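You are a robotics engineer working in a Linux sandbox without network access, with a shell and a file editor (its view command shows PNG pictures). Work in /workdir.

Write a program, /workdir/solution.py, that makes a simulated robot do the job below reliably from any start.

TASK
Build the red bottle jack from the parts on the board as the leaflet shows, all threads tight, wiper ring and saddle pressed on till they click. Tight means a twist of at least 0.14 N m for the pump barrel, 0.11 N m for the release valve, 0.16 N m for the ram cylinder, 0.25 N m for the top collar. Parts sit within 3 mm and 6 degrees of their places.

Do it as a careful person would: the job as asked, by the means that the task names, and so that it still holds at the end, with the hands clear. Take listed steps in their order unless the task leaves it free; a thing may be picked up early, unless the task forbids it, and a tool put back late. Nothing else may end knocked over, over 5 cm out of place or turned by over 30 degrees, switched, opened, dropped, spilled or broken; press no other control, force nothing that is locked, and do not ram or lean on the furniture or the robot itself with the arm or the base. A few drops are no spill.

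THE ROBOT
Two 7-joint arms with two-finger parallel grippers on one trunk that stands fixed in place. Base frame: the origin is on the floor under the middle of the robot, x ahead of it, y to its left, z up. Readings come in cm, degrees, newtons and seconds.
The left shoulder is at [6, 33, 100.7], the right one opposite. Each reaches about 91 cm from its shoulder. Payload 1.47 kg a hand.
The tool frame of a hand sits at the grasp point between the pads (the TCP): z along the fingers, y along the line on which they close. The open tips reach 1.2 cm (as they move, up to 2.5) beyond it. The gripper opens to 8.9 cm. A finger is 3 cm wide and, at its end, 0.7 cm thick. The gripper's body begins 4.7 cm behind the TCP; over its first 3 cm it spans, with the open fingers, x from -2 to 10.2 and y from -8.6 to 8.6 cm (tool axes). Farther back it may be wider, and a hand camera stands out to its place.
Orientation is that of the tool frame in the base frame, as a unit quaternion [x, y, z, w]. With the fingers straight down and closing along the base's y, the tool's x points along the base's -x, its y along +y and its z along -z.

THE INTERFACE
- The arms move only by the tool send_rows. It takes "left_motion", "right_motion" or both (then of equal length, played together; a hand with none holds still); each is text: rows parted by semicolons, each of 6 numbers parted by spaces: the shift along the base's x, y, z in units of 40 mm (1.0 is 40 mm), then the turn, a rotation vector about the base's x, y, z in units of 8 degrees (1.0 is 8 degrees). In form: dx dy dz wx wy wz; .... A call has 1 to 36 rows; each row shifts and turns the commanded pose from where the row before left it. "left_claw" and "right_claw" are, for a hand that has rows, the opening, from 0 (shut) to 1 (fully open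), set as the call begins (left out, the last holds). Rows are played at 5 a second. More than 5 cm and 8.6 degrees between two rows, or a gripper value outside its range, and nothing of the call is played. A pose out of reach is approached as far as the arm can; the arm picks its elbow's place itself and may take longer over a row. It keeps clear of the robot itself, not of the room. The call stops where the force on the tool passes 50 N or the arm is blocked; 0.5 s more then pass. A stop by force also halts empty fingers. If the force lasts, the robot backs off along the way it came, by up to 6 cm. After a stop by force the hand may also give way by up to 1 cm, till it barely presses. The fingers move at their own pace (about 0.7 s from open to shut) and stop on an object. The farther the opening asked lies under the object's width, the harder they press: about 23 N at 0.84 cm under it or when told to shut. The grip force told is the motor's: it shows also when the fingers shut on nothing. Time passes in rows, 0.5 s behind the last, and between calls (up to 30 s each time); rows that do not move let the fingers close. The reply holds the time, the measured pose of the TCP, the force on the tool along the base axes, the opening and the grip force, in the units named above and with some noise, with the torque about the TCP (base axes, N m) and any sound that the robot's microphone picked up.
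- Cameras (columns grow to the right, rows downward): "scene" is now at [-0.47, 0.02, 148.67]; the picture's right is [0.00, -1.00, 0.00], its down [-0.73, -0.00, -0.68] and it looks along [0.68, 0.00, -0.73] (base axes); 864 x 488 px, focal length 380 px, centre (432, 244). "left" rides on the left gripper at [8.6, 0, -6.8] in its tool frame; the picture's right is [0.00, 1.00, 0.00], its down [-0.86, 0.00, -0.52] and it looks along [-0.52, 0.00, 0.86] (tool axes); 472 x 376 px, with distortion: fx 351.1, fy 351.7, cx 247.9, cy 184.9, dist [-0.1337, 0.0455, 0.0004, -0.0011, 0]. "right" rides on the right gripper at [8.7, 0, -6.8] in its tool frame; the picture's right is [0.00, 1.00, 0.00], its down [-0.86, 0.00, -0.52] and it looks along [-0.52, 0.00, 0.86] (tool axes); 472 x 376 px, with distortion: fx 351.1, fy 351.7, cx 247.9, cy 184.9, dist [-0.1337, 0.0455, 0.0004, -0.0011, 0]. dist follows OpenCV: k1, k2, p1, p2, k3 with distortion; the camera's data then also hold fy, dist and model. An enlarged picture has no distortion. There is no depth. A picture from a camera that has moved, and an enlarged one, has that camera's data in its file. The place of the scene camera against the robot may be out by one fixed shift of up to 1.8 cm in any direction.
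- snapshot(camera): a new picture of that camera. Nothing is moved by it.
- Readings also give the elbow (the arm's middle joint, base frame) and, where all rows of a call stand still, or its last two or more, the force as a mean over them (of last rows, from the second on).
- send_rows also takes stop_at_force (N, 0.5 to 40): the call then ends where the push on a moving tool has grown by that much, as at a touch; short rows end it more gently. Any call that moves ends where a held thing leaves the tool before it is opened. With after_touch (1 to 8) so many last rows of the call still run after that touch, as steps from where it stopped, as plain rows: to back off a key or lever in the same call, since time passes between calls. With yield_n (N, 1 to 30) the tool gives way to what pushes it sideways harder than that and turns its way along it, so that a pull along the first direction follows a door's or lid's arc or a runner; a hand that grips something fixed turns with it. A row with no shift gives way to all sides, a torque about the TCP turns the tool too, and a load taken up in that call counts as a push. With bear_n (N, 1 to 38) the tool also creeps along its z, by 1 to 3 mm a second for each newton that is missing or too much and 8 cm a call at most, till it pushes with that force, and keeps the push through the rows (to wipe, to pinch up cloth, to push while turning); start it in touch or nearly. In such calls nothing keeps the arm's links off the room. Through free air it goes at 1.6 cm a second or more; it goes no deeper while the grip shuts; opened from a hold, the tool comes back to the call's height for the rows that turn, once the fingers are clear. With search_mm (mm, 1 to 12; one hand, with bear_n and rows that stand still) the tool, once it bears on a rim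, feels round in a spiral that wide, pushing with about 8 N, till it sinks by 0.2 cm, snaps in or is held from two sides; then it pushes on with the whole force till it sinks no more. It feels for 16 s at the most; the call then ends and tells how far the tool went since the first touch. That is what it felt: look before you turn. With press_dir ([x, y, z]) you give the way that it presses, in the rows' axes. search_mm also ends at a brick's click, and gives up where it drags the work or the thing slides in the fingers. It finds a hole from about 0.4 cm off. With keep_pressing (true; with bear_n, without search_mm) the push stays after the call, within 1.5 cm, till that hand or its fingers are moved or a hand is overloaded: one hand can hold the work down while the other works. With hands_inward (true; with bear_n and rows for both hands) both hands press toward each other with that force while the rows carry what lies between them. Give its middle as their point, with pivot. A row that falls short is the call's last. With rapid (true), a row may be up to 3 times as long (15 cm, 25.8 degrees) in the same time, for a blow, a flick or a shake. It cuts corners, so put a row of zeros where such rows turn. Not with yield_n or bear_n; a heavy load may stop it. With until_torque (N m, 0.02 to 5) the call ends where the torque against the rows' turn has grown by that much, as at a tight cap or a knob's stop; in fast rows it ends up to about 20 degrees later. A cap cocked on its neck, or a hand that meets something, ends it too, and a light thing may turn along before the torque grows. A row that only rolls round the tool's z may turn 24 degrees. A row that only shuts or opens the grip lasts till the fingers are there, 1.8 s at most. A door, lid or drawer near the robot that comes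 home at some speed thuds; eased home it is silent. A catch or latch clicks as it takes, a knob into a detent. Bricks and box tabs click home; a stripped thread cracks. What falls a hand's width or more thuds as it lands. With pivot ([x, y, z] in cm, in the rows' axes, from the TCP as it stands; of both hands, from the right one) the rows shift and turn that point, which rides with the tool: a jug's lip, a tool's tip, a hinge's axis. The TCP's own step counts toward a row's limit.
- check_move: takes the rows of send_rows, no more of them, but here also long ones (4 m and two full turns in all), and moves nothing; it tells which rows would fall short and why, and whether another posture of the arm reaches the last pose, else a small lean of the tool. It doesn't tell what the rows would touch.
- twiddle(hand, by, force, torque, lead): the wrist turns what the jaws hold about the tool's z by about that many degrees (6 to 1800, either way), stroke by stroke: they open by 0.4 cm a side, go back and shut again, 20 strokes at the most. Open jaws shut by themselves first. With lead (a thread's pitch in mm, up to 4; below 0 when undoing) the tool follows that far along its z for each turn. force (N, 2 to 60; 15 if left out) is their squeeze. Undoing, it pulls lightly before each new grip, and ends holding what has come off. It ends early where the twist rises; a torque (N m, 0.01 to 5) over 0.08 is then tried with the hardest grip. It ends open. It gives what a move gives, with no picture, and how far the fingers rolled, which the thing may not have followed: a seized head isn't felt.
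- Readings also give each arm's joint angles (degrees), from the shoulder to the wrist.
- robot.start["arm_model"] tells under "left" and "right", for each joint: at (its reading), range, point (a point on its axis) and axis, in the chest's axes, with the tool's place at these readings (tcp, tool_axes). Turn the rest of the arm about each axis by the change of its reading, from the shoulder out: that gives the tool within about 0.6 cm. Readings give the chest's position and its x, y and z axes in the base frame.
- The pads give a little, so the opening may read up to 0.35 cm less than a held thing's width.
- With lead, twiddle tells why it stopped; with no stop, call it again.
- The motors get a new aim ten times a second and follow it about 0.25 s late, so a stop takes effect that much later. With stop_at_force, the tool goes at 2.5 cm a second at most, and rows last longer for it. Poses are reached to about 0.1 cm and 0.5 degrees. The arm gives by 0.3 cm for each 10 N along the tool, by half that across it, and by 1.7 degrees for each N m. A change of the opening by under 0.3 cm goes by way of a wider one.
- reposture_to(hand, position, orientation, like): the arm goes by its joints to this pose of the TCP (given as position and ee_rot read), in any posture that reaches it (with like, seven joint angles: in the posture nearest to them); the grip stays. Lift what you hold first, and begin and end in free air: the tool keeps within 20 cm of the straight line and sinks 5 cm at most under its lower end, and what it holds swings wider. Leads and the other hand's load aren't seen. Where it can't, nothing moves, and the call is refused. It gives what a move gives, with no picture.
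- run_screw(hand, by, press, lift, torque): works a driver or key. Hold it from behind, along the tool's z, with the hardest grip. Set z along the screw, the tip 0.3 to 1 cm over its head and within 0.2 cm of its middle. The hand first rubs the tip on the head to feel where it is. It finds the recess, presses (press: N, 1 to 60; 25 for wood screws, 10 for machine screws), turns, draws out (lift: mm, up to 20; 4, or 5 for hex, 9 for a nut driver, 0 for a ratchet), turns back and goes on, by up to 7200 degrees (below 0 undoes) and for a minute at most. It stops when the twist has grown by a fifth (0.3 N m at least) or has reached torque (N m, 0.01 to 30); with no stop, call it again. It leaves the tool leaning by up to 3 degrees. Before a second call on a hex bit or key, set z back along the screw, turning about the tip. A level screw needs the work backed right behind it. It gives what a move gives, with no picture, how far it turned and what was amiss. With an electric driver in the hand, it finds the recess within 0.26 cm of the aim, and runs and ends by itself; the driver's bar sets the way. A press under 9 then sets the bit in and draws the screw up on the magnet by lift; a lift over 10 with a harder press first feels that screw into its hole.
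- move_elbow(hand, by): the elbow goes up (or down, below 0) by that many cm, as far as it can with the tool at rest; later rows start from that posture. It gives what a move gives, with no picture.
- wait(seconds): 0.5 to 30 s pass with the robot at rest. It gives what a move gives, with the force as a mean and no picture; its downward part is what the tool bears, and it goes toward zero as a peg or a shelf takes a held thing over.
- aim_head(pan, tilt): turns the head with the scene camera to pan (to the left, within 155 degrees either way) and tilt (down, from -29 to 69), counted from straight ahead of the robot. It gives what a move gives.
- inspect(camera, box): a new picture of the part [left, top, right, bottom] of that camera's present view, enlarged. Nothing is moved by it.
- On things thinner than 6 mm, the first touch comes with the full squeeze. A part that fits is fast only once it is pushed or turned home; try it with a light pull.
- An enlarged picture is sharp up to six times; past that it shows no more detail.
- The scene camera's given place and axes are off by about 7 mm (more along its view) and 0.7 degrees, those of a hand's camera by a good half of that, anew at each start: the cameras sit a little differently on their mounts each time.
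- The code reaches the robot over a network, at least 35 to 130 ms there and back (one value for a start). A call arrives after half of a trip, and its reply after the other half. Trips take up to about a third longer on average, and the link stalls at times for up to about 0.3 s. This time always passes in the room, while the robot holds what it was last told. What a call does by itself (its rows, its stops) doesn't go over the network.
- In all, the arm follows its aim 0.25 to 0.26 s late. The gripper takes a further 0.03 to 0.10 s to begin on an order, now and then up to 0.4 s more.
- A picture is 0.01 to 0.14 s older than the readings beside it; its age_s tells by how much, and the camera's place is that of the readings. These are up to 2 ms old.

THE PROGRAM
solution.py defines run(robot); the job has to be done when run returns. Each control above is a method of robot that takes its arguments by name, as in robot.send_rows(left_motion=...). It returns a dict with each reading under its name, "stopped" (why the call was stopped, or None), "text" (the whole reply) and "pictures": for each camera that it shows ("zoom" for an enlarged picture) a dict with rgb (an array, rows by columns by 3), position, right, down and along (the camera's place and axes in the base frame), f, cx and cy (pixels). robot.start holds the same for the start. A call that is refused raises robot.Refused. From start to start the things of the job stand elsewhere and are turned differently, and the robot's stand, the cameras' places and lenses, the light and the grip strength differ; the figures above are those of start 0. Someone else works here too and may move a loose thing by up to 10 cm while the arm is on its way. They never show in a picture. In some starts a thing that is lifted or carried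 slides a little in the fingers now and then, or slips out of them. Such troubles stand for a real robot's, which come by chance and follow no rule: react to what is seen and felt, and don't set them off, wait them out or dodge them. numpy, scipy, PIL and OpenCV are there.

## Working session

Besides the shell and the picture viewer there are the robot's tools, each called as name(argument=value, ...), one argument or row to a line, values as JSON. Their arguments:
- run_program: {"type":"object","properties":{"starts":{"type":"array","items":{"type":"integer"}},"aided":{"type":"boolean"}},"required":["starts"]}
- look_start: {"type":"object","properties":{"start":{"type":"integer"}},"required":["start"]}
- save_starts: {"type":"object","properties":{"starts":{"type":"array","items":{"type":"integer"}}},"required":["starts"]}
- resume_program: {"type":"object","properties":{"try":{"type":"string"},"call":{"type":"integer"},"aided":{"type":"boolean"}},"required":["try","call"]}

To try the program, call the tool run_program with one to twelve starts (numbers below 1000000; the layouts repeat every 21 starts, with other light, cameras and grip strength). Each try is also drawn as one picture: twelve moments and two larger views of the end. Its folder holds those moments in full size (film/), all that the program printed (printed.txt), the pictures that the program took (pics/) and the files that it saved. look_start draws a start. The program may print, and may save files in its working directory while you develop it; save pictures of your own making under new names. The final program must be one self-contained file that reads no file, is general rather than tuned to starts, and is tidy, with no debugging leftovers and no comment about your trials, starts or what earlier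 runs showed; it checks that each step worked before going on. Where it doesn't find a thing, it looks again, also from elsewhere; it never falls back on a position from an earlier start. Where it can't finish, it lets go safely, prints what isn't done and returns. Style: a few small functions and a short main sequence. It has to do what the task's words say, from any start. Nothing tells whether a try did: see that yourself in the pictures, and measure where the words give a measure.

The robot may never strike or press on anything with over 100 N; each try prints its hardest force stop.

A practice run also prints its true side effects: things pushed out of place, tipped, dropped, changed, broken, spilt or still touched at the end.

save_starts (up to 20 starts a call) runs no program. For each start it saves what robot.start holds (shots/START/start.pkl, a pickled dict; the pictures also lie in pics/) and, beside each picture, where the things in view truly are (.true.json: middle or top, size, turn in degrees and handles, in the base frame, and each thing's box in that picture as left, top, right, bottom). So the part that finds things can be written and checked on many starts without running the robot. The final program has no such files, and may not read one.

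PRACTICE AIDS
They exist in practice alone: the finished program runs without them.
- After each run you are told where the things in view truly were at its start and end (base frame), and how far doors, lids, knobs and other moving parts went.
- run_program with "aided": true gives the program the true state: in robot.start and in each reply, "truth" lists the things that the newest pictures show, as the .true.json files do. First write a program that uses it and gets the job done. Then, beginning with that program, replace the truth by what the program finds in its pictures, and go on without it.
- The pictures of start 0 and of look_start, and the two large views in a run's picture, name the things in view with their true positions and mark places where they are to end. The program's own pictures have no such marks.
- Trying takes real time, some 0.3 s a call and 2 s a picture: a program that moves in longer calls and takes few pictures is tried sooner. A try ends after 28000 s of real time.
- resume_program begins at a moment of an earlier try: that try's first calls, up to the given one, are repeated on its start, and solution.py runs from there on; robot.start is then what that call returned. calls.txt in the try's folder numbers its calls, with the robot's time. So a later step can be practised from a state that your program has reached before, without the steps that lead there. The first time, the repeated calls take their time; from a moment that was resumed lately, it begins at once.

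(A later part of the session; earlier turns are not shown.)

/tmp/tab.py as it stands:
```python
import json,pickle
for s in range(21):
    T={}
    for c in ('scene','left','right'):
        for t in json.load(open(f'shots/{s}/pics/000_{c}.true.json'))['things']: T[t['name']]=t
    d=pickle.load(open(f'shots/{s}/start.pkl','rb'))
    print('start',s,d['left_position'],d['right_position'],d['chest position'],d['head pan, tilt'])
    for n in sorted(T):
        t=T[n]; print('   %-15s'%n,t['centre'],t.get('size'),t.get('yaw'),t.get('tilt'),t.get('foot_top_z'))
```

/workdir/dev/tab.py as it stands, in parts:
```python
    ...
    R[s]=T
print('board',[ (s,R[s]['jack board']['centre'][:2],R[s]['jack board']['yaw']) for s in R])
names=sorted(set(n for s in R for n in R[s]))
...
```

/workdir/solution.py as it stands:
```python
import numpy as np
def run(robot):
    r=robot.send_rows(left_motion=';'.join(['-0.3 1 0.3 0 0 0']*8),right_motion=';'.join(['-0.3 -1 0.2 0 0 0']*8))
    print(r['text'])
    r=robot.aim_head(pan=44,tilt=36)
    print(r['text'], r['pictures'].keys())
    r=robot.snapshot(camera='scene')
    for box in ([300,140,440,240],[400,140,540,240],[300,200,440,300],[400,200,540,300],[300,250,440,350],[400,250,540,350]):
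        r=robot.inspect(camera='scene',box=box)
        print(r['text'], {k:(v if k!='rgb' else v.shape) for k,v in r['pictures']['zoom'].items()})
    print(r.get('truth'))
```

```bash
cd /workdir; ls -R runs/003_start0; cat runs/003_start0/calls.txt; head -c 3500 runs/003_start0/printed.txt
sed -i "s/^print('board'/for s in R:\n    if 'jack board' not in R[s]:\n        c=np.array(R[s]['wiper ring']['centre'])+[5.8,-4.5,0]; R[s]['jack board']={'centre':c.tolist(),'yaw':None}\nprint('board'/" dev/tab.py; python3 dev/tab.py
```

```text
runs/003_start0:
calls.txt
film
film.png
pics
printed.txt
solution.py

runs/003_start0/film:
00_0s.png
01_0s.png
02_0s.png
03_4s.png
04_4s.png
05_4s.png
06_4s.png
07_4s.png
08_4s.png
09_5s.png
10_5s.png
11_5s.png

runs/003_start0/pics:
000_left.json
000_left.png
000_right.json
000_right.png
000_scene.json
000_scene.png
003_scene.json
003_scene.png
004_zoom.json
004_zoom.png
005_zoom.json
005_zoom.png
006_zoom.json
006_zoom.png
007_zoom.json
007_zoom.png
008_zoom.json
008_zoom.png
009_zoom.json
009_zoom.png
1 2.3 s send_rows
2 3.9 s aim_head
3 4.0 s snapshot
4 4.2 s inspect
5 4.2 s inspect
6 4.4 s inspect
7 4.5 s inspect
8 4.6 s inspect
9 4.7 s inspect
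time: 2.3
left_position: [26.45, 47.05, 125.73]
left_ee_rot: [0.0, 1.0, -0.002, 0.001]
left_wrist_force: [0.0, 1.0, 1.0]
left_torque: [0.01, 0.01, 0.01]
left_gripper_width: 8.89
left_finger_force: 0.0
left_joint angles: [62.7, -53.0, -29.5, 90.2, -32.8, 133.7, -160.2]
left_elbow: [-1.21, 52.57, 121.83]
right_position: [24.48, -51.4, 128.68]
right_ee_rot: [0.0, 1.0, 0.002, 0.001]
right_wrist_force: [-0.8, -0.2, 0.3]
right_torque: [0.02, 0.02, -0.03]
right_gripper_width: 8.88
right_finger_force: 0.1
right_joint angles: [74.6, -54.8, -26.7, 76.9, -42.4, 147.1, -159.1]
right_elbow: [2.79, -53.89, 121.13]
left joints allow a turn about the tool's z of: [40.0, -360.0]
right joints allow a turn about the tool's z of: [360.0, -20.0]
chest position: [-0.03, -0.01, 100.72]
chest axes: [[1.0, 0.0, 0.0001], [0.0, 1.0, 0.0], [-0.0001, 0.0, 1.0]]
head pan, tilt: [0.1, 47.2]
time: 3.9
left_position: [26.54, 47.01, 125.66]
left_ee_rot: [0.0, 1.0, 0.0, 0.0]
left_wrist_force: [-0.4, -0.3, 1.0]
left_torque: [-0.02, 0.02, -0.04]
left_gripper_width: 8.89
left_finger_force: 0.1
left_joint angles: [62.8, -52.9, -29.5, 90.4, -32.9, 133.6, -160.2]
left_elbow: [-1.16, 52.6, 122.01]
right_position: [24.5, -51.36, 128.69]
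right_ee_rot: [0.0, 1.0, 0.0, 0.0]
right_wrist_force: [1.2, -0.4, 0.5]
right_torque: [-0.01, -0.05, 0.01]
right_gripper_width: 8.88
right_finger_force: 0.1
right_joint angles: [74.7, -54.6, -26.7, 76.9, -42.5, 147.2, -159.1]
right_elbow: [2.83, -53.99, 121.43]
chest position: [-0.02, -0.01, 100.72]
chest axes: [[1.0, 0.0, 0.0], [0.0, 1.0, 0.0], [0.0, 0.0, 1.0]]
head pan, tilt: [43.9, 35.9] dict_keys([])
4.88 times; it has an f, cx and cy of its own {'position': array([ -2.36,   7.54, 150.71]), 'right': array([ 0.6934, -0.7206,  0.    ]), 'down': array([-0.4227, -0.4068, -0.8099]), 'along': array([ 0.5836,  0.5615, -0.5866]), 'f': 1854.5, 'cx': 734.6, 'cy': 507.5, 'age_s': 0.028, 'rgb': (488, 864, 3)}
4.88 times; it has an f, cx and cy of its own {'position': array([ -2.36,   7.54, 150.71]), 'right': array([ 0.6934, -0.7206,  0.    ]), 'down': array([-0.4227, -0.4068, -0.8099]), 'along': array([ 0.5836,  0.5616, -0.5866]), 'f': 1854.5, 'cx': 246.6, 'cy': 507.5, 'age_s': 0.027, 'rgb': (488, 864, 3)}
4.88 times; it has an f, cx and cy of its own {'position': array([ -2.36,   7.54, 150.71]), 'right': array([ 0.6934, -0.7206,  0.    ]), 'down': array([-0.4227, -0.4068, -0.8099]), 'along': array([ 0.5836,  0.5616, -0.5866]), 'f': 1854.5, 'cx': 734.6, 'cy': 214.7, 'age_s': 0.037, 'rgb': (488, 864, 3)}
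4.88 times; it has an f, cx and cy of its own {'position': array([ -2.36,   7.54, 150.71]), 'right': array([ 0.6934, -0.7206,  0.    ]), 'down': array([-0.4227, -0.4068, -0.8099]), 'along': array([ 0.5836,  0.5616, -0.5866]), 'f': 1854.5, 'cx': 246.6, 'cy': 214.7, 'age_s': 0.047, 'rgb': (488, 864, 3)}
4.88 times; it has an f, cx and cy of its own {'position': array([ -2.36,   7.54, 150.71]), 'right': array([ 0.6934, -0.7206,  0.    ]), 'down': array([-0.4227, -0.4068, -0.8099]), 'along': array([ 0.5836,  0.5616, -0.5866]), 'f': 1854.5, 'cx': 734.6, 'cy': -29.3, 'age_s': 0.043, 'rgb': (488, 864, 3)}
4.88 times; it has an f, cx and cy of its own {'position': array([ -2.36,   7.54, 150.71]), 'right': array([ 0.6934, -0.7206,  0.    ]), 'down': array([-0.4227, -0.4068, -0.8099]), 'along': array([ 0.5836,  0.5616, -0.5866]), 'f': 1854.5, 'cx': 246.6, 'cy': -29.3, 'age_s': 0.03, 'rgb': (488, 864, 3)}
[{'name': 'check valve', 'centre': [53.9, -9.4, 88.3], 'size':board [(0, [53.5, 4.0], -90.0), (1, [58.5, -1.0], -90.0), (2, [58.5, 9.0], -90.0), (3, [63.5, -11.0], -90.0), (4, [63.5, -11.0], -90.0), (5, [53.5, 4.0], -90.0), (6, [63.5, -1.0], -90.0), (7, [58.5, 9.0], -90.0), (8, [58.5, -6.0], -90.0), (9, [63.5, 4.0], -90.0), (10, [58.5, 4.0], -90.0), (11, [53.5, -1.0], -90.0), (12, [63.5, 4.0], -90.0), (13, [58.5, 4.0], -90.0), (14, [58.5, -11.0], -90.0), (15, [58.5, 4.0], None), (16, [63.5, -11.0], None), (17, [58.5, -1.0], -90.0), (18, [45.6, 51.3], -45.0), (19, [63.5, 4.0], -90.0), (20, [63.5, 9.0], -90.0)]
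['check valve', 'jack base', 'jack board', 'jack leaflet', 'oil tank', 'pump barrel', 'pump plunger', 'ram', 'ram cylinder', 'release valve', 'saddle', 'stone cover', 'tank seal', 'tool drawer', 'top collar', 'vice jaw', 'vice screw bar', 'wiper ring']
check valve
   0:(-3,-13,88.3) 1:(-15,14,86.9) 2:(9,-15,86.7 T90) 3:(-4,14,88.3) 4:(-15,-13,86.9) 5:(-15,12,86.7 T90) 6:(-9,-0,88.3) 7:(8,-26,86.9) 8:(-5,-20,88.3) 9:(-15,6,86.7 T90) 10:(-7,-31,86.9) 11:(-15,17,86.9) 12:(-10,0,88.3) 13:(8,-4,86.8 T90) 14:(-4,-10,88.3) 15:(-16,-3,86.9) 16:(-16,12,86.7 T90) 17:(9,-27,86.9) 18:(-10,7,88.3) 19:(4,-27,88.3) 20:(-2,-27,88.3)
pump barrel
   0:(6,-12,89.7) 1:(0,-31,88.3) 2:(-12,-24,89.7) 3:(-7,-8,89.7) 4:(-8,-7,89.7) 5:(5,-14,89.7) 6:(-15,-31,88.3) 7:(-15,-20,88.3) 8:(-3,-32,87.1 T93) 9:(10,-7,88.3) 10:(-12,-9,89.7) 11:(-15,4,88.3) 12:(-1,-32,87.1 T92) 13:(-2,10,89.7) 14:(-15,-26,88.3) 15:(-6,-12,89.7) 16:(9,-25,87.1 T93) 17:(-15,-26,88.3) 18:(-3,-10,89.7) 19:(-8,-27,89.7) 20:(-13,-10,89.7)
pump plunger
   0:(-15,-17,88.7) 1:(1,-26,90.1) 2:(-14,-11,88.7) 3:(-12,-31,88.7) 4:(10,-13,88.7) 5:(9,-12,88.7) 6:(-16,-14,88.7) 7:(9,-19,86.7 T85) 8:(-4,-11,90.1) 9:(-15,-3,88.7) 10:(-14,-2,88.0 T76) 11:(5,-10,90.1) 12:(-14,-31,86.8 T86) 13:(-12,-30,88.7) 14:(-2,-22,90.1) 15:(-14,-29,88.7) 16:(-7,-5,90.1) 17:(5,-9,90.1) 18:(-2,-17,88.7) 19:(-5,-23,90.1) 20:(-16,-21,88.7)
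ram cylinder
   0:(-3,12,93.0) 1:(14,27,91.6) 2:(-13,-5,93.0) 3:(8,34,87.4 T90) 4:(-15,14,91.6) 5:(-3,11,93.0) 6:(-4,27,93.0) 7:(10,19,91.6) 8:(9,23,91.6) 9:(-3,26,93.0) 10:(5,10,93.0) 11:(-3,-14,93.0) 12:(-4,27,93.0) 13:(-15,13,91.6) 14:(-15,6,91.6) 15:(-3,14,93.0) 16:(5,17,93.0) 17:(-8,27,93.0) 18:(-12,-8,91.6) 19:(-15,24,91.6) 20:(5,10,93.0)
oil tank
   0:(0,24,92.2) 1:(-0,25,92.2) 2:(4,22,92.2) 3:(1,22,92.2) 4:(3,24,92.2) 5:(4,23,92.2) 6:(2,23,92.2) 7:(0,26,92.2) 8:(-1,18,92.2) 9:(4,22,92.2) 10:(5,21,92.2) 11:(3,27,92.2) 12:(4,22,92.2) 13:(15,19,88.7 T90) 14:(5,21,92.2) 15:(4,19,92.2) 16:(6,25,92.2) 17:(12,19,88.7 T90) 18:(-5,28,88.7 T90) 19:(14,22,88.7 T90) 20:(5,19,92.2)
top collar
   0:(-4,-28,88.6) 1:(10,-11,87.2) 2:(-6,-32,88.0 T17) 3:(10,-12,87.2) 4:(-3,-27,88.6) 5:(1,-31,87.2) 6:(4,-29,88.4 T29) 7:(-5,-31,87.2) 8:(5,-23,88.6) 9:(4,-22,88.6) 10:(-2,-32,87.2) 11:(4,-28,88.6) 12:(-3,-20,88.6) 13:(5,-27,88.6) 14:(4,-27,88.6) 15:(7,-28,88.2 T24) 16:(2,-19,88.6) 17:(-0,-29,88.2 T23) 18:(14,-29,88.2 T23) 19:(-8,-13,88.6) 20:(4,-19,88.6)
saddle
   0:(9,-17,87.5 T90) 1:(-16,-8,87.1) 2:(11,-2,87.1) 3:(-4,28,88.5) 4:(6,13,88.5) 5:(10,-3,87.1) 6:(-12,12,88.5) 7:(3,-30,87.1) 8:(9,-5,87.1) 9:(-3,-19,88.5) 10:(-16,18,87.4 T80) 11:(9,-13,87.1) 12:(9,-19,87.1 T53) 13:(-15,-4,87.1 T53) 14:(-12,-6,88.5) 15:(-1,-28,88.5) 16:(-6,33,87.1 T180) 17:(-12,-2,88.5) 18:(21,-23,87.1 T180) 19:(-11,-2,88.5) 20:(-15,20,87.1)
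ram {((8.7, -5.9, 94.5), -45.0, 0), ((1.0, -12.8, 94.5), -90.0, 0)}
tank seal {((-8.0, 20.5, 88.9), -90.0, 0), ((-21.2, 11.3, 88.9), -45.0, 0)}
wiper ring {((-10.8, -1.0, 89.0), -45.0, 0), ((-9.3, 4.5, 89.0), -90.0, 0)}
release valve {((-8.5, 12.2, 89.4), -90.0, 0), ((-15.7, 5.1, 89.4), -45.0, 0)}
jack base {((-1.0, 2.4, 89.1), -45.0, 0), ((0.0, 0.0, 89.1), -90.0, 0)}
0 [36.17, 15.0, 116.09] [34.05, -19.28, 122.29] [0.0, 1.0, 0.0, 0.0] [0.0, 1.0, 0.0, 0.0] -137.4 -138.1
1 [36.33, 14.57, 112.3] [36.66, -13.8, 117.13] [0.0, 1.0, 0.0, 0.0] [0.0, 1.0, 0.0, 0.0] -136.6 -140.3
2 [36.33, 14.59, 121.42] [36.59, -13.9, 114.84] [0.0, 1.0, 0.0, 0.0] [0.0, 1.0, 0.0, 0.0] -143.9 -139.6
3 [37.5, 11.21, 121.27] [36.0, -15.47, 119.82] [0.0, 1.0, 0.0, 0.0] [0.0, 1.0, 0.0, 0.0] -143.4 -139.6
4 [39.91, 54.33, 116.3] [32.88, -21.28, 113.49] [0.0, 1.0, 0.0, 0.0] [0.0, 1.0, 0.0, 0.0] 144.7 -138.0
5 [35.25, 17.07, 121.37] [37.81, -10.11, 121.03] [0.0, 1.0, 0.0, 0.0] [0.0, 1.0, 0.0, 0.0] -137.7 -143.7
6 [37.07, 12.56, 121.74] [35.05, -17.39, 113.87] [0.0, 1.0, 0.0, 0.0] [0.0, 1.0, 0.0, 0.0] -143.7 -136.1
7 [36.78, 13.41, 122.31] [35.75, -15.93, 117.07] [0.0, 1.0, 0.0, 0.0] [0.0, 1.0, 0.0, 0.0] -139.4 -138.3
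8 [37.11, 12.44, 114.86] [31.91, -22.67, 121.68] [0.0, 1.0, 0.0, 0.0] [0.0, 1.0, 0.0, 0.0] -142.2 -136.6
9 [34.94, 17.66, 114.08] [35.58, -16.36, 119.03] [0.0, 1.0, 0.0, 0.0] [0.0, 1.0, 0.0, 0.0] -133.3 -137.4
10 [35.06, 60.55, 114.13] [36.15, -15.05, 116.13] [0.0, 1.0, 0.0, 0.0] [0.0, 1.0, 0.0, 0.0] 138.8 -141.3
11 [37.03, 12.76, 118.24] [35.61, -16.29, 117.2] [0.0, 1.0, 0.0, 0.0] [0.0, 1.0, 0.0, 0.0] -142.2 -138.3
12 [36.68, 13.72, 113.94] [34.7, -18.12, 112.64] [0.0, 1.0, 0.0, 0.0] [0.0, 1.0, 0.0, 0.0] -140.7 -135.8
13 [35.97, 15.48, 117.61] [36.87, -13.21, 112.68] [0.0, 1.0, 0.0, 0.0] [0.0, 1.0, 0.0, 0.0] -141.8 -139.6
14 [38.98, 3.67, 109.58] [34.44, -30.92, 112.44] [0.0, 1.0, 0.0, 0.0] [0.0, 1.0, 0.001, 0.001] -138.9 -140.9
15 [36.02, 59.52, 112.92] [34.69, -18.17, 121.29] [0.0, 1.0, 0.0, 0.0] [0.0, 1.0, 0.0, 0.0] 136.5 -137.9
16 [37.42, 11.58, 117.21] [34.94, -17.61, 122.19] [0.0, 1.0, 0.0, 0.0] [0.0, 1.0, 0.0, 0.0] -139.6 -138.3
17 [38.34, 7.93, 116.52] [33.86, -19.66, 119.9] [0.0, 1.0, 0.0, 0.0] [0.0, 1.0, 0.0, 0.0] -142.5 -137.2
18 [25.13, 38.87, 122.58] [31.55, 5.66, 118.64] [0.0, 1.0, 0.0, 0.0] [0.0, 1.0, 0.0, 0.0] 143.7 -123.3
19 [34.93, 17.7, 117.63] [36.1, -15.19, 121.52] [0.0, 1.0, 0.001, -0.001] [0.0, 1.0, 0.0, 0.0] -143.0 -140.5
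20 [32.37, 22.02, 117.92] [37.75, -10.46, 113.92] [0.0, 1.0, 0.0, 0.0] [0.0, 1.0, 0.0, 0.0] -141.8 -140.8
```

View /workdir/runs/003_start0/film.png

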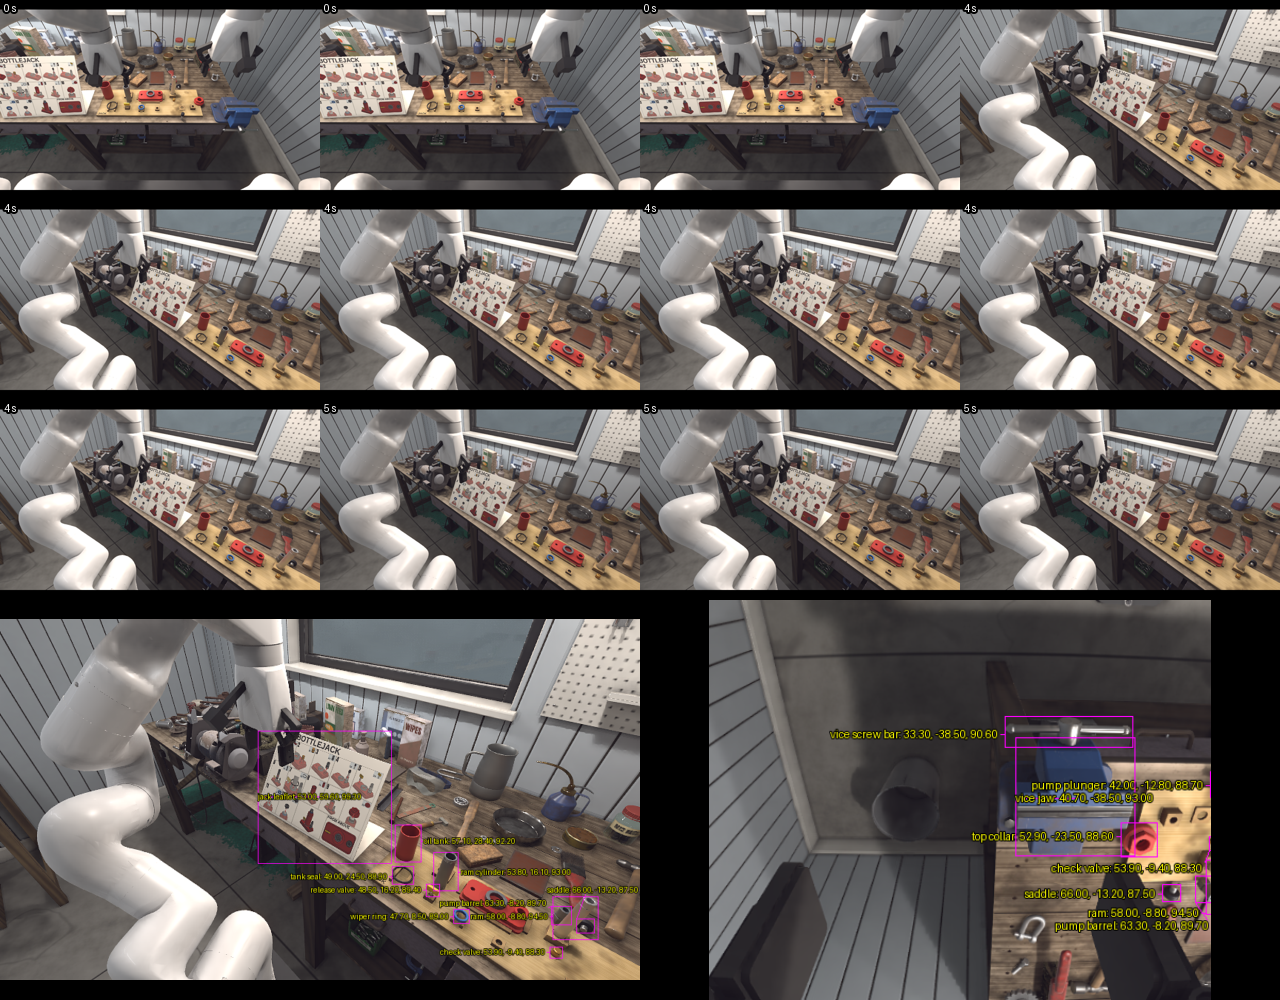

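```bash
cd /workdir; cat > dev/mont.py <<'E'
import sys
from PIL import Image
def mont(files,out,cols=2,scale=1.0):
    ims=[Image.open(f).convert('RGB') for f in files]
    if scale!=1: ims=[i.resize((int(i.width*scale),int(i.height*scale)),Image.LANCZOS) for i in ims]
    w=max(i.width for i in ims);h=max(i.height for i in ims)
    W=Image.new('RGB',(w*cols,h*((len(ims)+cols-1)//cols)))
    for k,i in enumerate(ims): W.paste(i,(w*(k%cols),h*(k//cols)))
    W.save(out)
if __name__=='__main__':
    mont(sys.argv[3:],'/tmp/m.png',int(sys.argv[1]),float(sys.argv[2]))
E
python3 dev/mont.py 2 1 runs/003_start0/pics/00[4-9]_zoom.png
```

```text
(no output)
```

View /tmp/m.png

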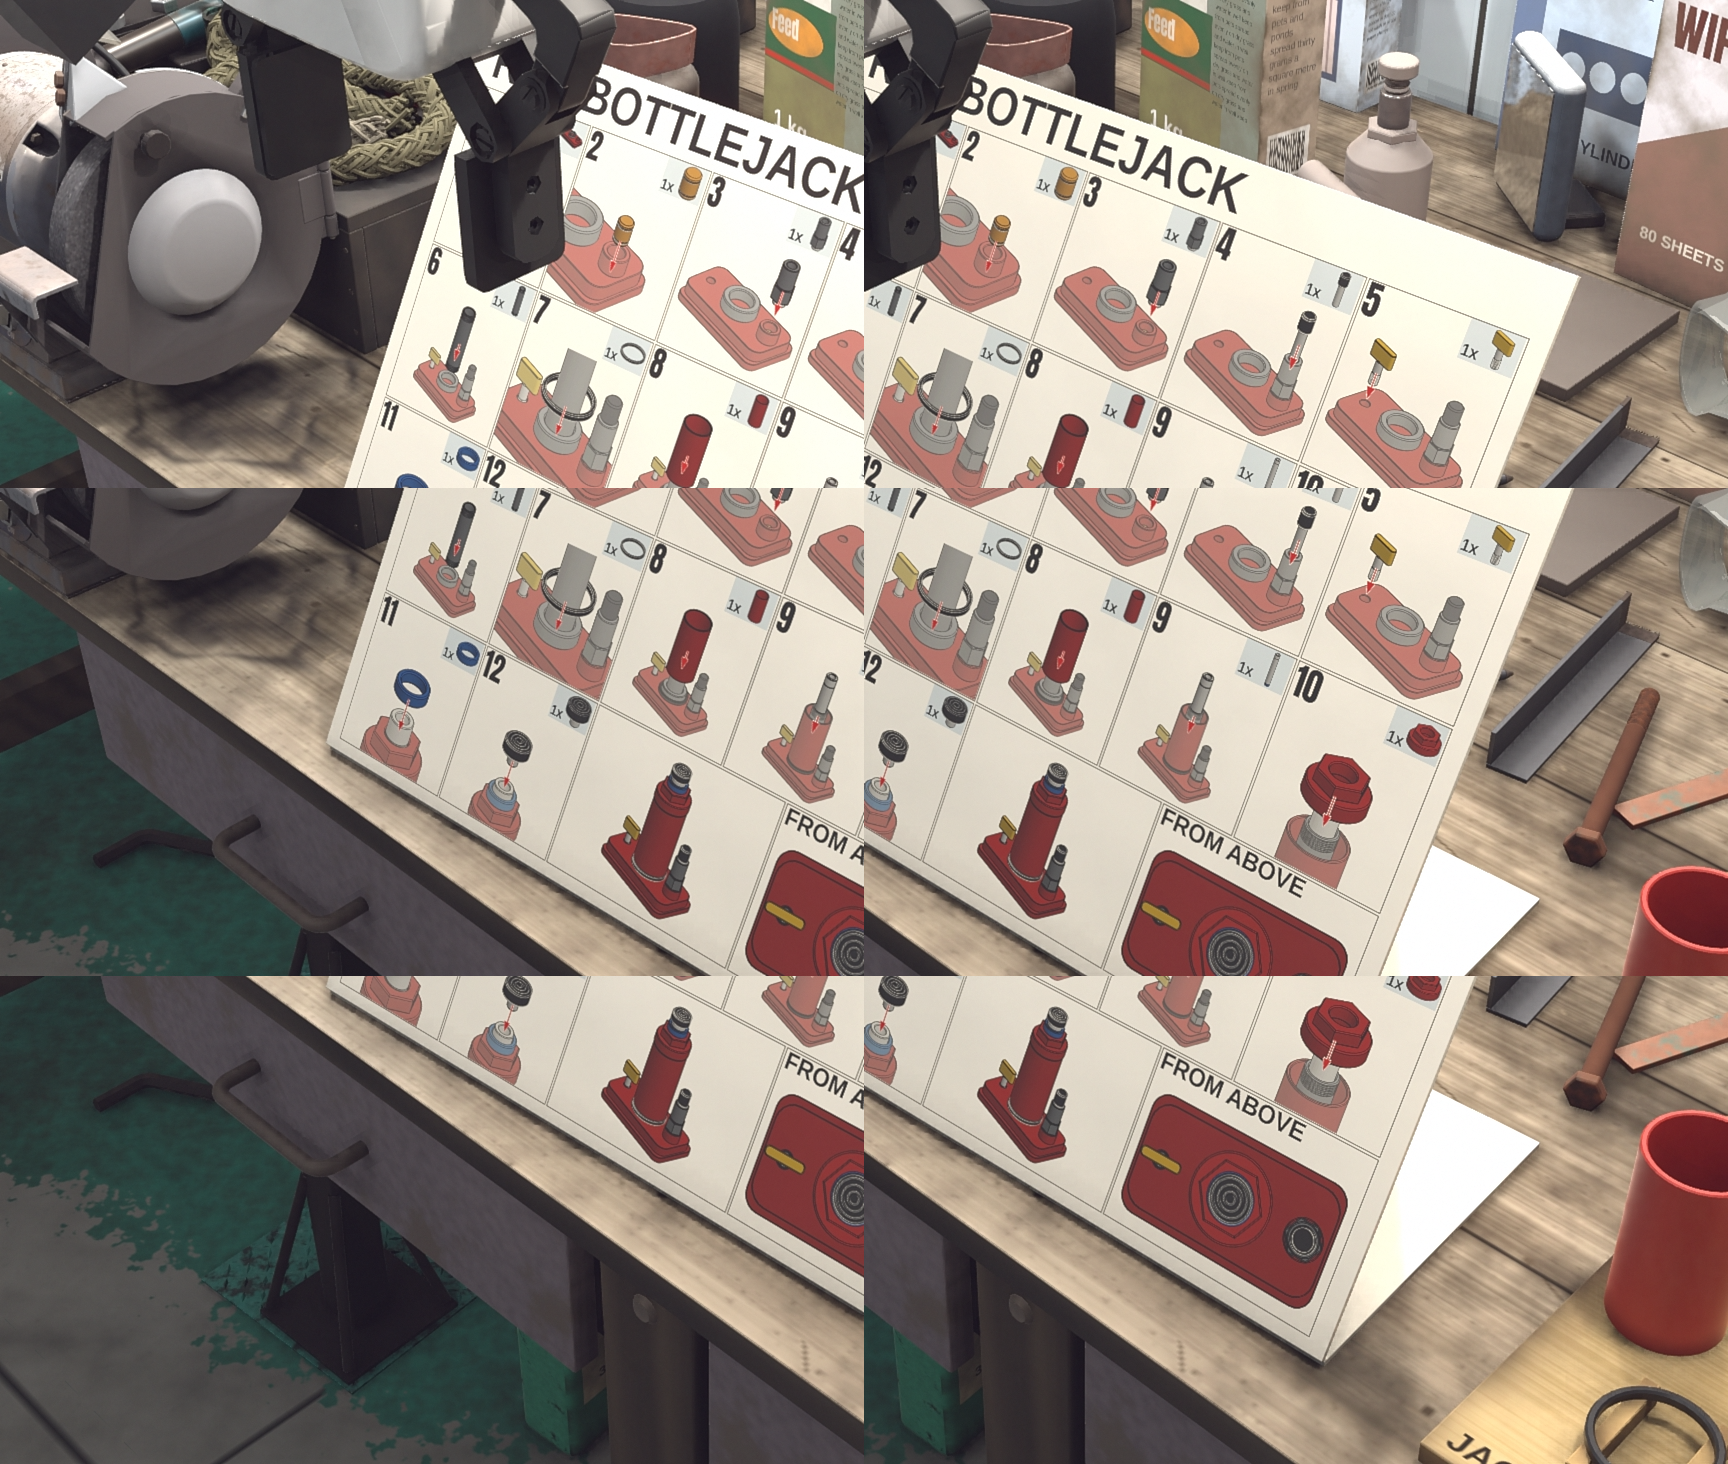

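```bash
cd /workdir; cat > dev/lib0.py <<'E'
import numpy as np, time, pickle
from scipy.spatial.transform import Rotation as Rot
DOWN=np.diag([-1.,1,-1])
def rz(a): return Rot.from_euler('z',a,degrees=True).as_matrix()
def ry(a): return Rot.from_euler('y',a,degrees=True).as_matrix()
def rx(a): return Rot.from_euler('x',a,degrees=True).as_matrix()
class Hand:
    def __init__(s,robot,name):
        s.robot,s.name=robot,name; s.take(robot.start); s.cp,s.cR=s.p.copy(),s.R.copy()
    def take(s,r):
        s.r=r; n=s.name
        s.p=np.array(r[n+'_position']); s.R=Rot.from_quat(r[n+'_ee_rot']).as_matrix(); s.w=r[n+'_gripper_width']; s.F=np.array(r[n+'_wrist_force']); s.q=r[n+'_joint angles']
        return r
    def rows(s,rows,claw=None,**kw):
        a={s.name+'_motion':';'.join(' '.join('%.4f'%v for v in np.r_[np.array(r[:3])/4,np.array(r[3:])/8]) for r in rows)}
        if claw is not None: a[s.name+'_claw']=float(np.clip(claw/8.9,0,1))
        return s.take(s.robot.send_rows(**a,**kw))
    def go(s,p,R=None,claw=None,step=3.5,rest=1,**kw):
        R=s.R if R is None else R
        d=np.array(p)-s.p; w=Rot.from_matrix(R@s.R.T).as_rotvec(degrees=True)
        n=int(max(1,np.ceil(np.linalg.norm(d)/step),np.ceil(np.linalg.norm(w)/8)))
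        r=s.rows([np.r_[d,w]/n]*n+[np.zeros(6)]*rest,claw,**kw)
        e=np.linalg.norm(s.p-p)
        if r['stopped'] or e>0.3: print(s.name,'go',np.round(p,1),'stopped',r['stopped'],'err',round(e,2),s.q, extra(r))
        return r
    def say(s,tag=''):
        r=s.r;n=s.name
        print(tag,'t',r['time'],'p',r[n+'_position'],'w',s.w,'F',r[n+'_wrist_force'],'T',r[n+'_torque'],'g',r[n+'_finger_force'],'q7',s.q[-1],r['stopped'],extra(r))
def extra(r):
    return [l for l in r['text'].split('\n') if not l.startswith(('left_','right_','time','chest','head pan','left joints','right joints'))]
def proj(pic,P):
    d=np.asarray(P,float)-pic['position']; x=d@pic['right']/(d@pic['along']); y=d@pic['down']/(d@pic['along'])
    if 'dist' in pic:
        k1,k2,p1,p2,k3=pic['dist']; r=x*x+y*y; g=1+k1*r+k2*r*r
        x,y=x*g+2*p1*x*y+p2*(r+2*x*x),y*g+p1*(r+2*y*y)+2*p2*x*y
    return np.stack([pic['cx']+pic['f']*x,pic['cy']+pic.get('fy',pic['f'])*y],-1)
def campose(h):
    pic=dict(h.robot.start['pictures'][h.name]); R0=Rot.from_quat(h.robot.start[h.name+'_ee_rot']).as_matrix(); p0=np.array(h.robot.start[h.name+'_position'])
    M=h.R@R0.T
    pic['position']=h.p+M@(pic['position']-p0)
    for k in('right','down','along'): pic[k]=M@pic[k]
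    return pic
def zoom(robot,cam,pic,P,half):
    u=proj(pic,P); r=half*pic['f']/((np.asarray(P)-pic['position'])@pic['along']); H,W=pic['rgb'].shape[:2]
    box=[int(max(0,u[0]-r)),int(max(0,u[1]-r)),int(min(W,u[0]+r)),int(min(H,u[1]+r))]
    return robot.inspect(camera=cam,box=box)
CAMP=np.array([8.65,0,-6.8]); CAMD=np.array([-.516,0,.856])
def viewpose(P,R,dist): return np.array(P)-R@(CAMP+CAMD*dist)
E
cat dev/lib0.py - > solution.py <<'E'
def run(robot):
    T={t['name']:t for t in robot.start['truth']}
    L,Rr=Hand(robot,'left'),Hand(robot,'right')
    sc=robot.start['pictures']['scene']
    t0=time.time()
    Rr.go([25,-45,125])
    R=ry(-30)@DOWN
    for n,half in (('tank seal',4),('oil tank',6),('ram cylinder',6.5),('release valve',3),('wiper ring',2.8),('jack base',6.5)):
        L.go(viewpose(T[n]['centre'],R,30),R,rest=2); L.say(n)
        zoom(robot,'left',campose(L),T[n]['centre'],half)
    L.go([25,45,125],DOWN)
    for n,half in (('check valve',1.5),('ram',8),('pump plunger',3.3),('top collar',3.3)):
        Rr.go(viewpose(T[n]['centre'],R,30),R,rest=2); Rr.say(n)
        zoom(robot,'right',campose(Rr),T[n]['centre'],half)
    Rr.go([25,-45,125],DOWN)
    r=robot.snapshot(camera='scene'); sc=r['pictures']['scene']
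    for P in ([53,22,90],[54,5,88],[60,-13,92],[48,-15,88]):
        zoom(robot,'scene',sc,P,9)
    print(time.time()-t0)
E
```

```text
(no output)
```

run_program(
  starts=[0],
  aided=true,
)

```text
start 0: the program ran to its end; ended at 30 s after 28 calls; force stops 0; side effects: none; picture: runs/004_start0/film.png
truly, at the start (base frame, cm): check valve middle [53.9, -9.4, 88.3], turned -122.0 degrees; pump plunger middle [42.0, -12.8, 88.7], turned -52.0 degrees; tank seal middle [49.0, 24.5, 88.9], turned -90.0 degrees; oil tank middle [57.1, 28.4, 92.2], turned 32.0 degrees; ram middle [58.0, -8.8, 94.5], turned -90.0 degrees; pump barrel middle [63.3, -8.2, 89.7], turned 168.0 degrees; release valve middle [48.5, 16.2, 89.4], turned -90.0 degrees; ram cylinder middle [53.8, 16.1, 93.0], turned -105.0 degrees; top collar middle [52.9, -23.5, 88.6], turned -178.0 degrees; wiper ring middle [47.7, 8.5, 89.0], turned -90.0 degrees; saddle middle [66.0, -13.2, 87.5], turned -94.0 degrees; vice jaw middle [40.7, -38.5, 93.0], slid to 0.0 (shut 0.0, open 8.0); jack board middle [53.5, 4.0, 87.7], turned -90.0 degrees; jack base middle [57.0, 4.0, 89.1], turned -90.0 degrees; vice screw bar middle [33.3, -38.5, 90.6], turned to 0.0 degrees (shut 0.0, open 200.0)
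truly, at the end (base frame, cm): check valve middle [53.9, -9.4, 88.3], turned -122.0 degrees; pump plunger middle [42.0, -12.8, 88.7], turned -52.0 degrees; tank seal middle [49.0, 24.5, 88.9], turned -90.0 degrees; oil tank middle [57.1, 28.4, 92.2], turned 32.0 degrees; ram middle [58.0, -8.8, 94.5], turned -90.0 degrees; pump barrel middle [63.3, -8.2, 89.7], turned 168.0 degrees; release valve middle [48.5, 16.2, 89.4], turned -90.0 degrees; ram cylinder middle [53.8, 16.1, 93.0], turned -105.0 degrees; top collar middle [52.9, -23.5, 88.6], turned -178.0 degrees; wiper ring middle [47.7, 8.5, 89.0], turned -90.0 degrees; saddle middle [66.0, -13.2, 87.5], turned -94.0 degrees; vice screw bar middle [33.3, -38.5, 90.6], turned to 0.0 degrees (shut 0.0, open 200.0); vice jaw middle [40.7, -38.5, 93.0], slid to 0.0 (shut 0.0, open 8.0); jack leaflet middle [53.0, 59.6, 99.3], turned -86.0 degrees
truly, parts that move: vice jaw slides from 0 (shut) to 80 (open) mm: 0 at the start, 0 to 0 on the way, 0 at the end; vice screw bar turns from 0 (shut) to 200 (open) degrees: 0 at the start, 0 to 0 on the way, 0 at the end; tool drawer slides from 0 (shut) to 320 (open) mm: 0 at the start, 0 to 0 on the way, 0 at the end; rag drawer slides from 0 (shut) to 320 (open) mm: 0 at the start, 0 to 0 on the way, 0 at the end
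tank seal t 4.5 p [33.69, 24.35, 101.76] w 8.89 F [0.3, 0.7, -0.9] T [0.03, -0.05, -0.03] g 0.1 q7 -127.7 None []
oil tank t 6.2 p [41.7, 28.5, 105.23] w 8.89 F [-0.1, 0.0, -0.1] T [-0.02, 0.0, 0.0] g 0.2 q7 -135.8 None []
ram cylinder t 8.2 p [38.41, 16.05, 105.79] w 8.89 F [0.1, 0.2, -0.3] T [-0.01, -0.02, 0.04] g 0.1 q7 -120.4 None []
release valve t 9.6 p [33.19, 16.18, 102.4] w 8.89 F [0.4, 0.5, -0.1] T [0.02, -0.01, 0.01] g 0.0 q7 -114.5 None []
wiper ring t 11.3 p [32.4, 8.56, 102.01] w 8.89 F [-0.8, 0.1, -0.8] T [-0.02, 0.03, 0.0] g 0.0 q7 -105.7 None []
jack base t 13.0 p [41.65, 3.91, 102.04] w 8.89 F [-0.3, 0.0, -0.3] T [0.03, 0.0, -0.05] g 0.1 q7 -110.6 None []
check valve t 20.5 p [38.48, -9.42, 101.13] w 8.88 F [0.2, 0.0, 0.2] T [-0.02, -0.02, 0.01] g 0.1 q7 -108.1 None []
ram t 22.2 p [42.67, -8.76, 107.44] w 8.88 F [-1.0, 0.2, 0.5] T [-0.02, -0.01, 0.02] g 0.2 q7 -116.3 None []
pump plunger t 24.5 p [26.75, -12.84, 101.69] w 8.88 F [0.5, -0.7, 0.2] T [-0.01, -0.03, -0.05] g 0.0 q7 -101.7 None []
top collar t 26.6 p [37.6, -23.42, 101.55] w 8.88 F [0.4, -0.7, -0.3] T [0.0, 0.02, 0.0] g 0.1 q7 -121.5 None []
21.76921010017395
```

```bash
cd /workdir; d=$(ls -d runs/* | tail -1); cat $d/printed.txt; python3 dev/mont.py 4 1 $(ls $d/pics/*zoom.png | head -10); cp /tmp/m.png /tmp/m1.png;  python3 dev/mont.py 2 1 $(ls $d/pics/*zoom.png | tail -4)
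```

```text
tank seal t 4.5 p [33.69, 24.35, 101.76] w 8.89 F [0.3, 0.7, -0.9] T [0.03, -0.05, -0.03] g 0.1 q7 -127.7 None []
oil tank t 6.2 p [41.7, 28.5, 105.23] w 8.89 F [-0.1, 0.0, -0.1] T [-0.02, 0.0, 0.0] g 0.2 q7 -135.8 None []
ram cylinder t 8.2 p [38.41, 16.05, 105.79] w 8.89 F [0.1, 0.2, -0.3] T [-0.01, -0.02, 0.04] g 0.1 q7 -120.4 None []
release valve t 9.6 p [33.19, 16.18, 102.4] w 8.89 F [0.4, 0.5, -0.1] T [0.02, -0.01, 0.01] g 0.0 q7 -114.5 None []
wiper ring t 11.3 p [32.4, 8.56, 102.01] w 8.89 F [-0.8, 0.1, -0.8] T [-0.02, 0.03, 0.0] g 0.0 q7 -105.7 None []
jack base t 13.0 p [41.65, 3.91, 102.04] w 8.89 F [-0.3, 0.0, -0.3] T [0.03, 0.0, -0.05] g 0.1 q7 -110.6 None []
check valve t 20.5 p [38.48, -9.42, 101.13] w 8.88 F [0.2, 0.0, 0.2] T [-0.02, -0.02, 0.01] g 0.1 q7 -108.1 None []
ram t 22.2 p [42.67, -8.76, 107.44] w 8.88 F [-1.0, 0.2, 0.5] T [-0.02, -0.01, 0.02] g 0.2 q7 -116.3 None []
pump plunger t 24.5 p [26.75, -12.84, 101.69] w 8.88 F [0.5, -0.7, 0.2] T [-0.01, -0.03, -0.05] g 0.0 q7 -101.7 None []
top collar t 26.6 p [37.6, -23.42, 101.55] w 8.88 F [0.4, -0.7, -0.3] T [0.0, 0.02, 0.0] g 0.1 q7 -121.5 None []
21.76921010017395
```

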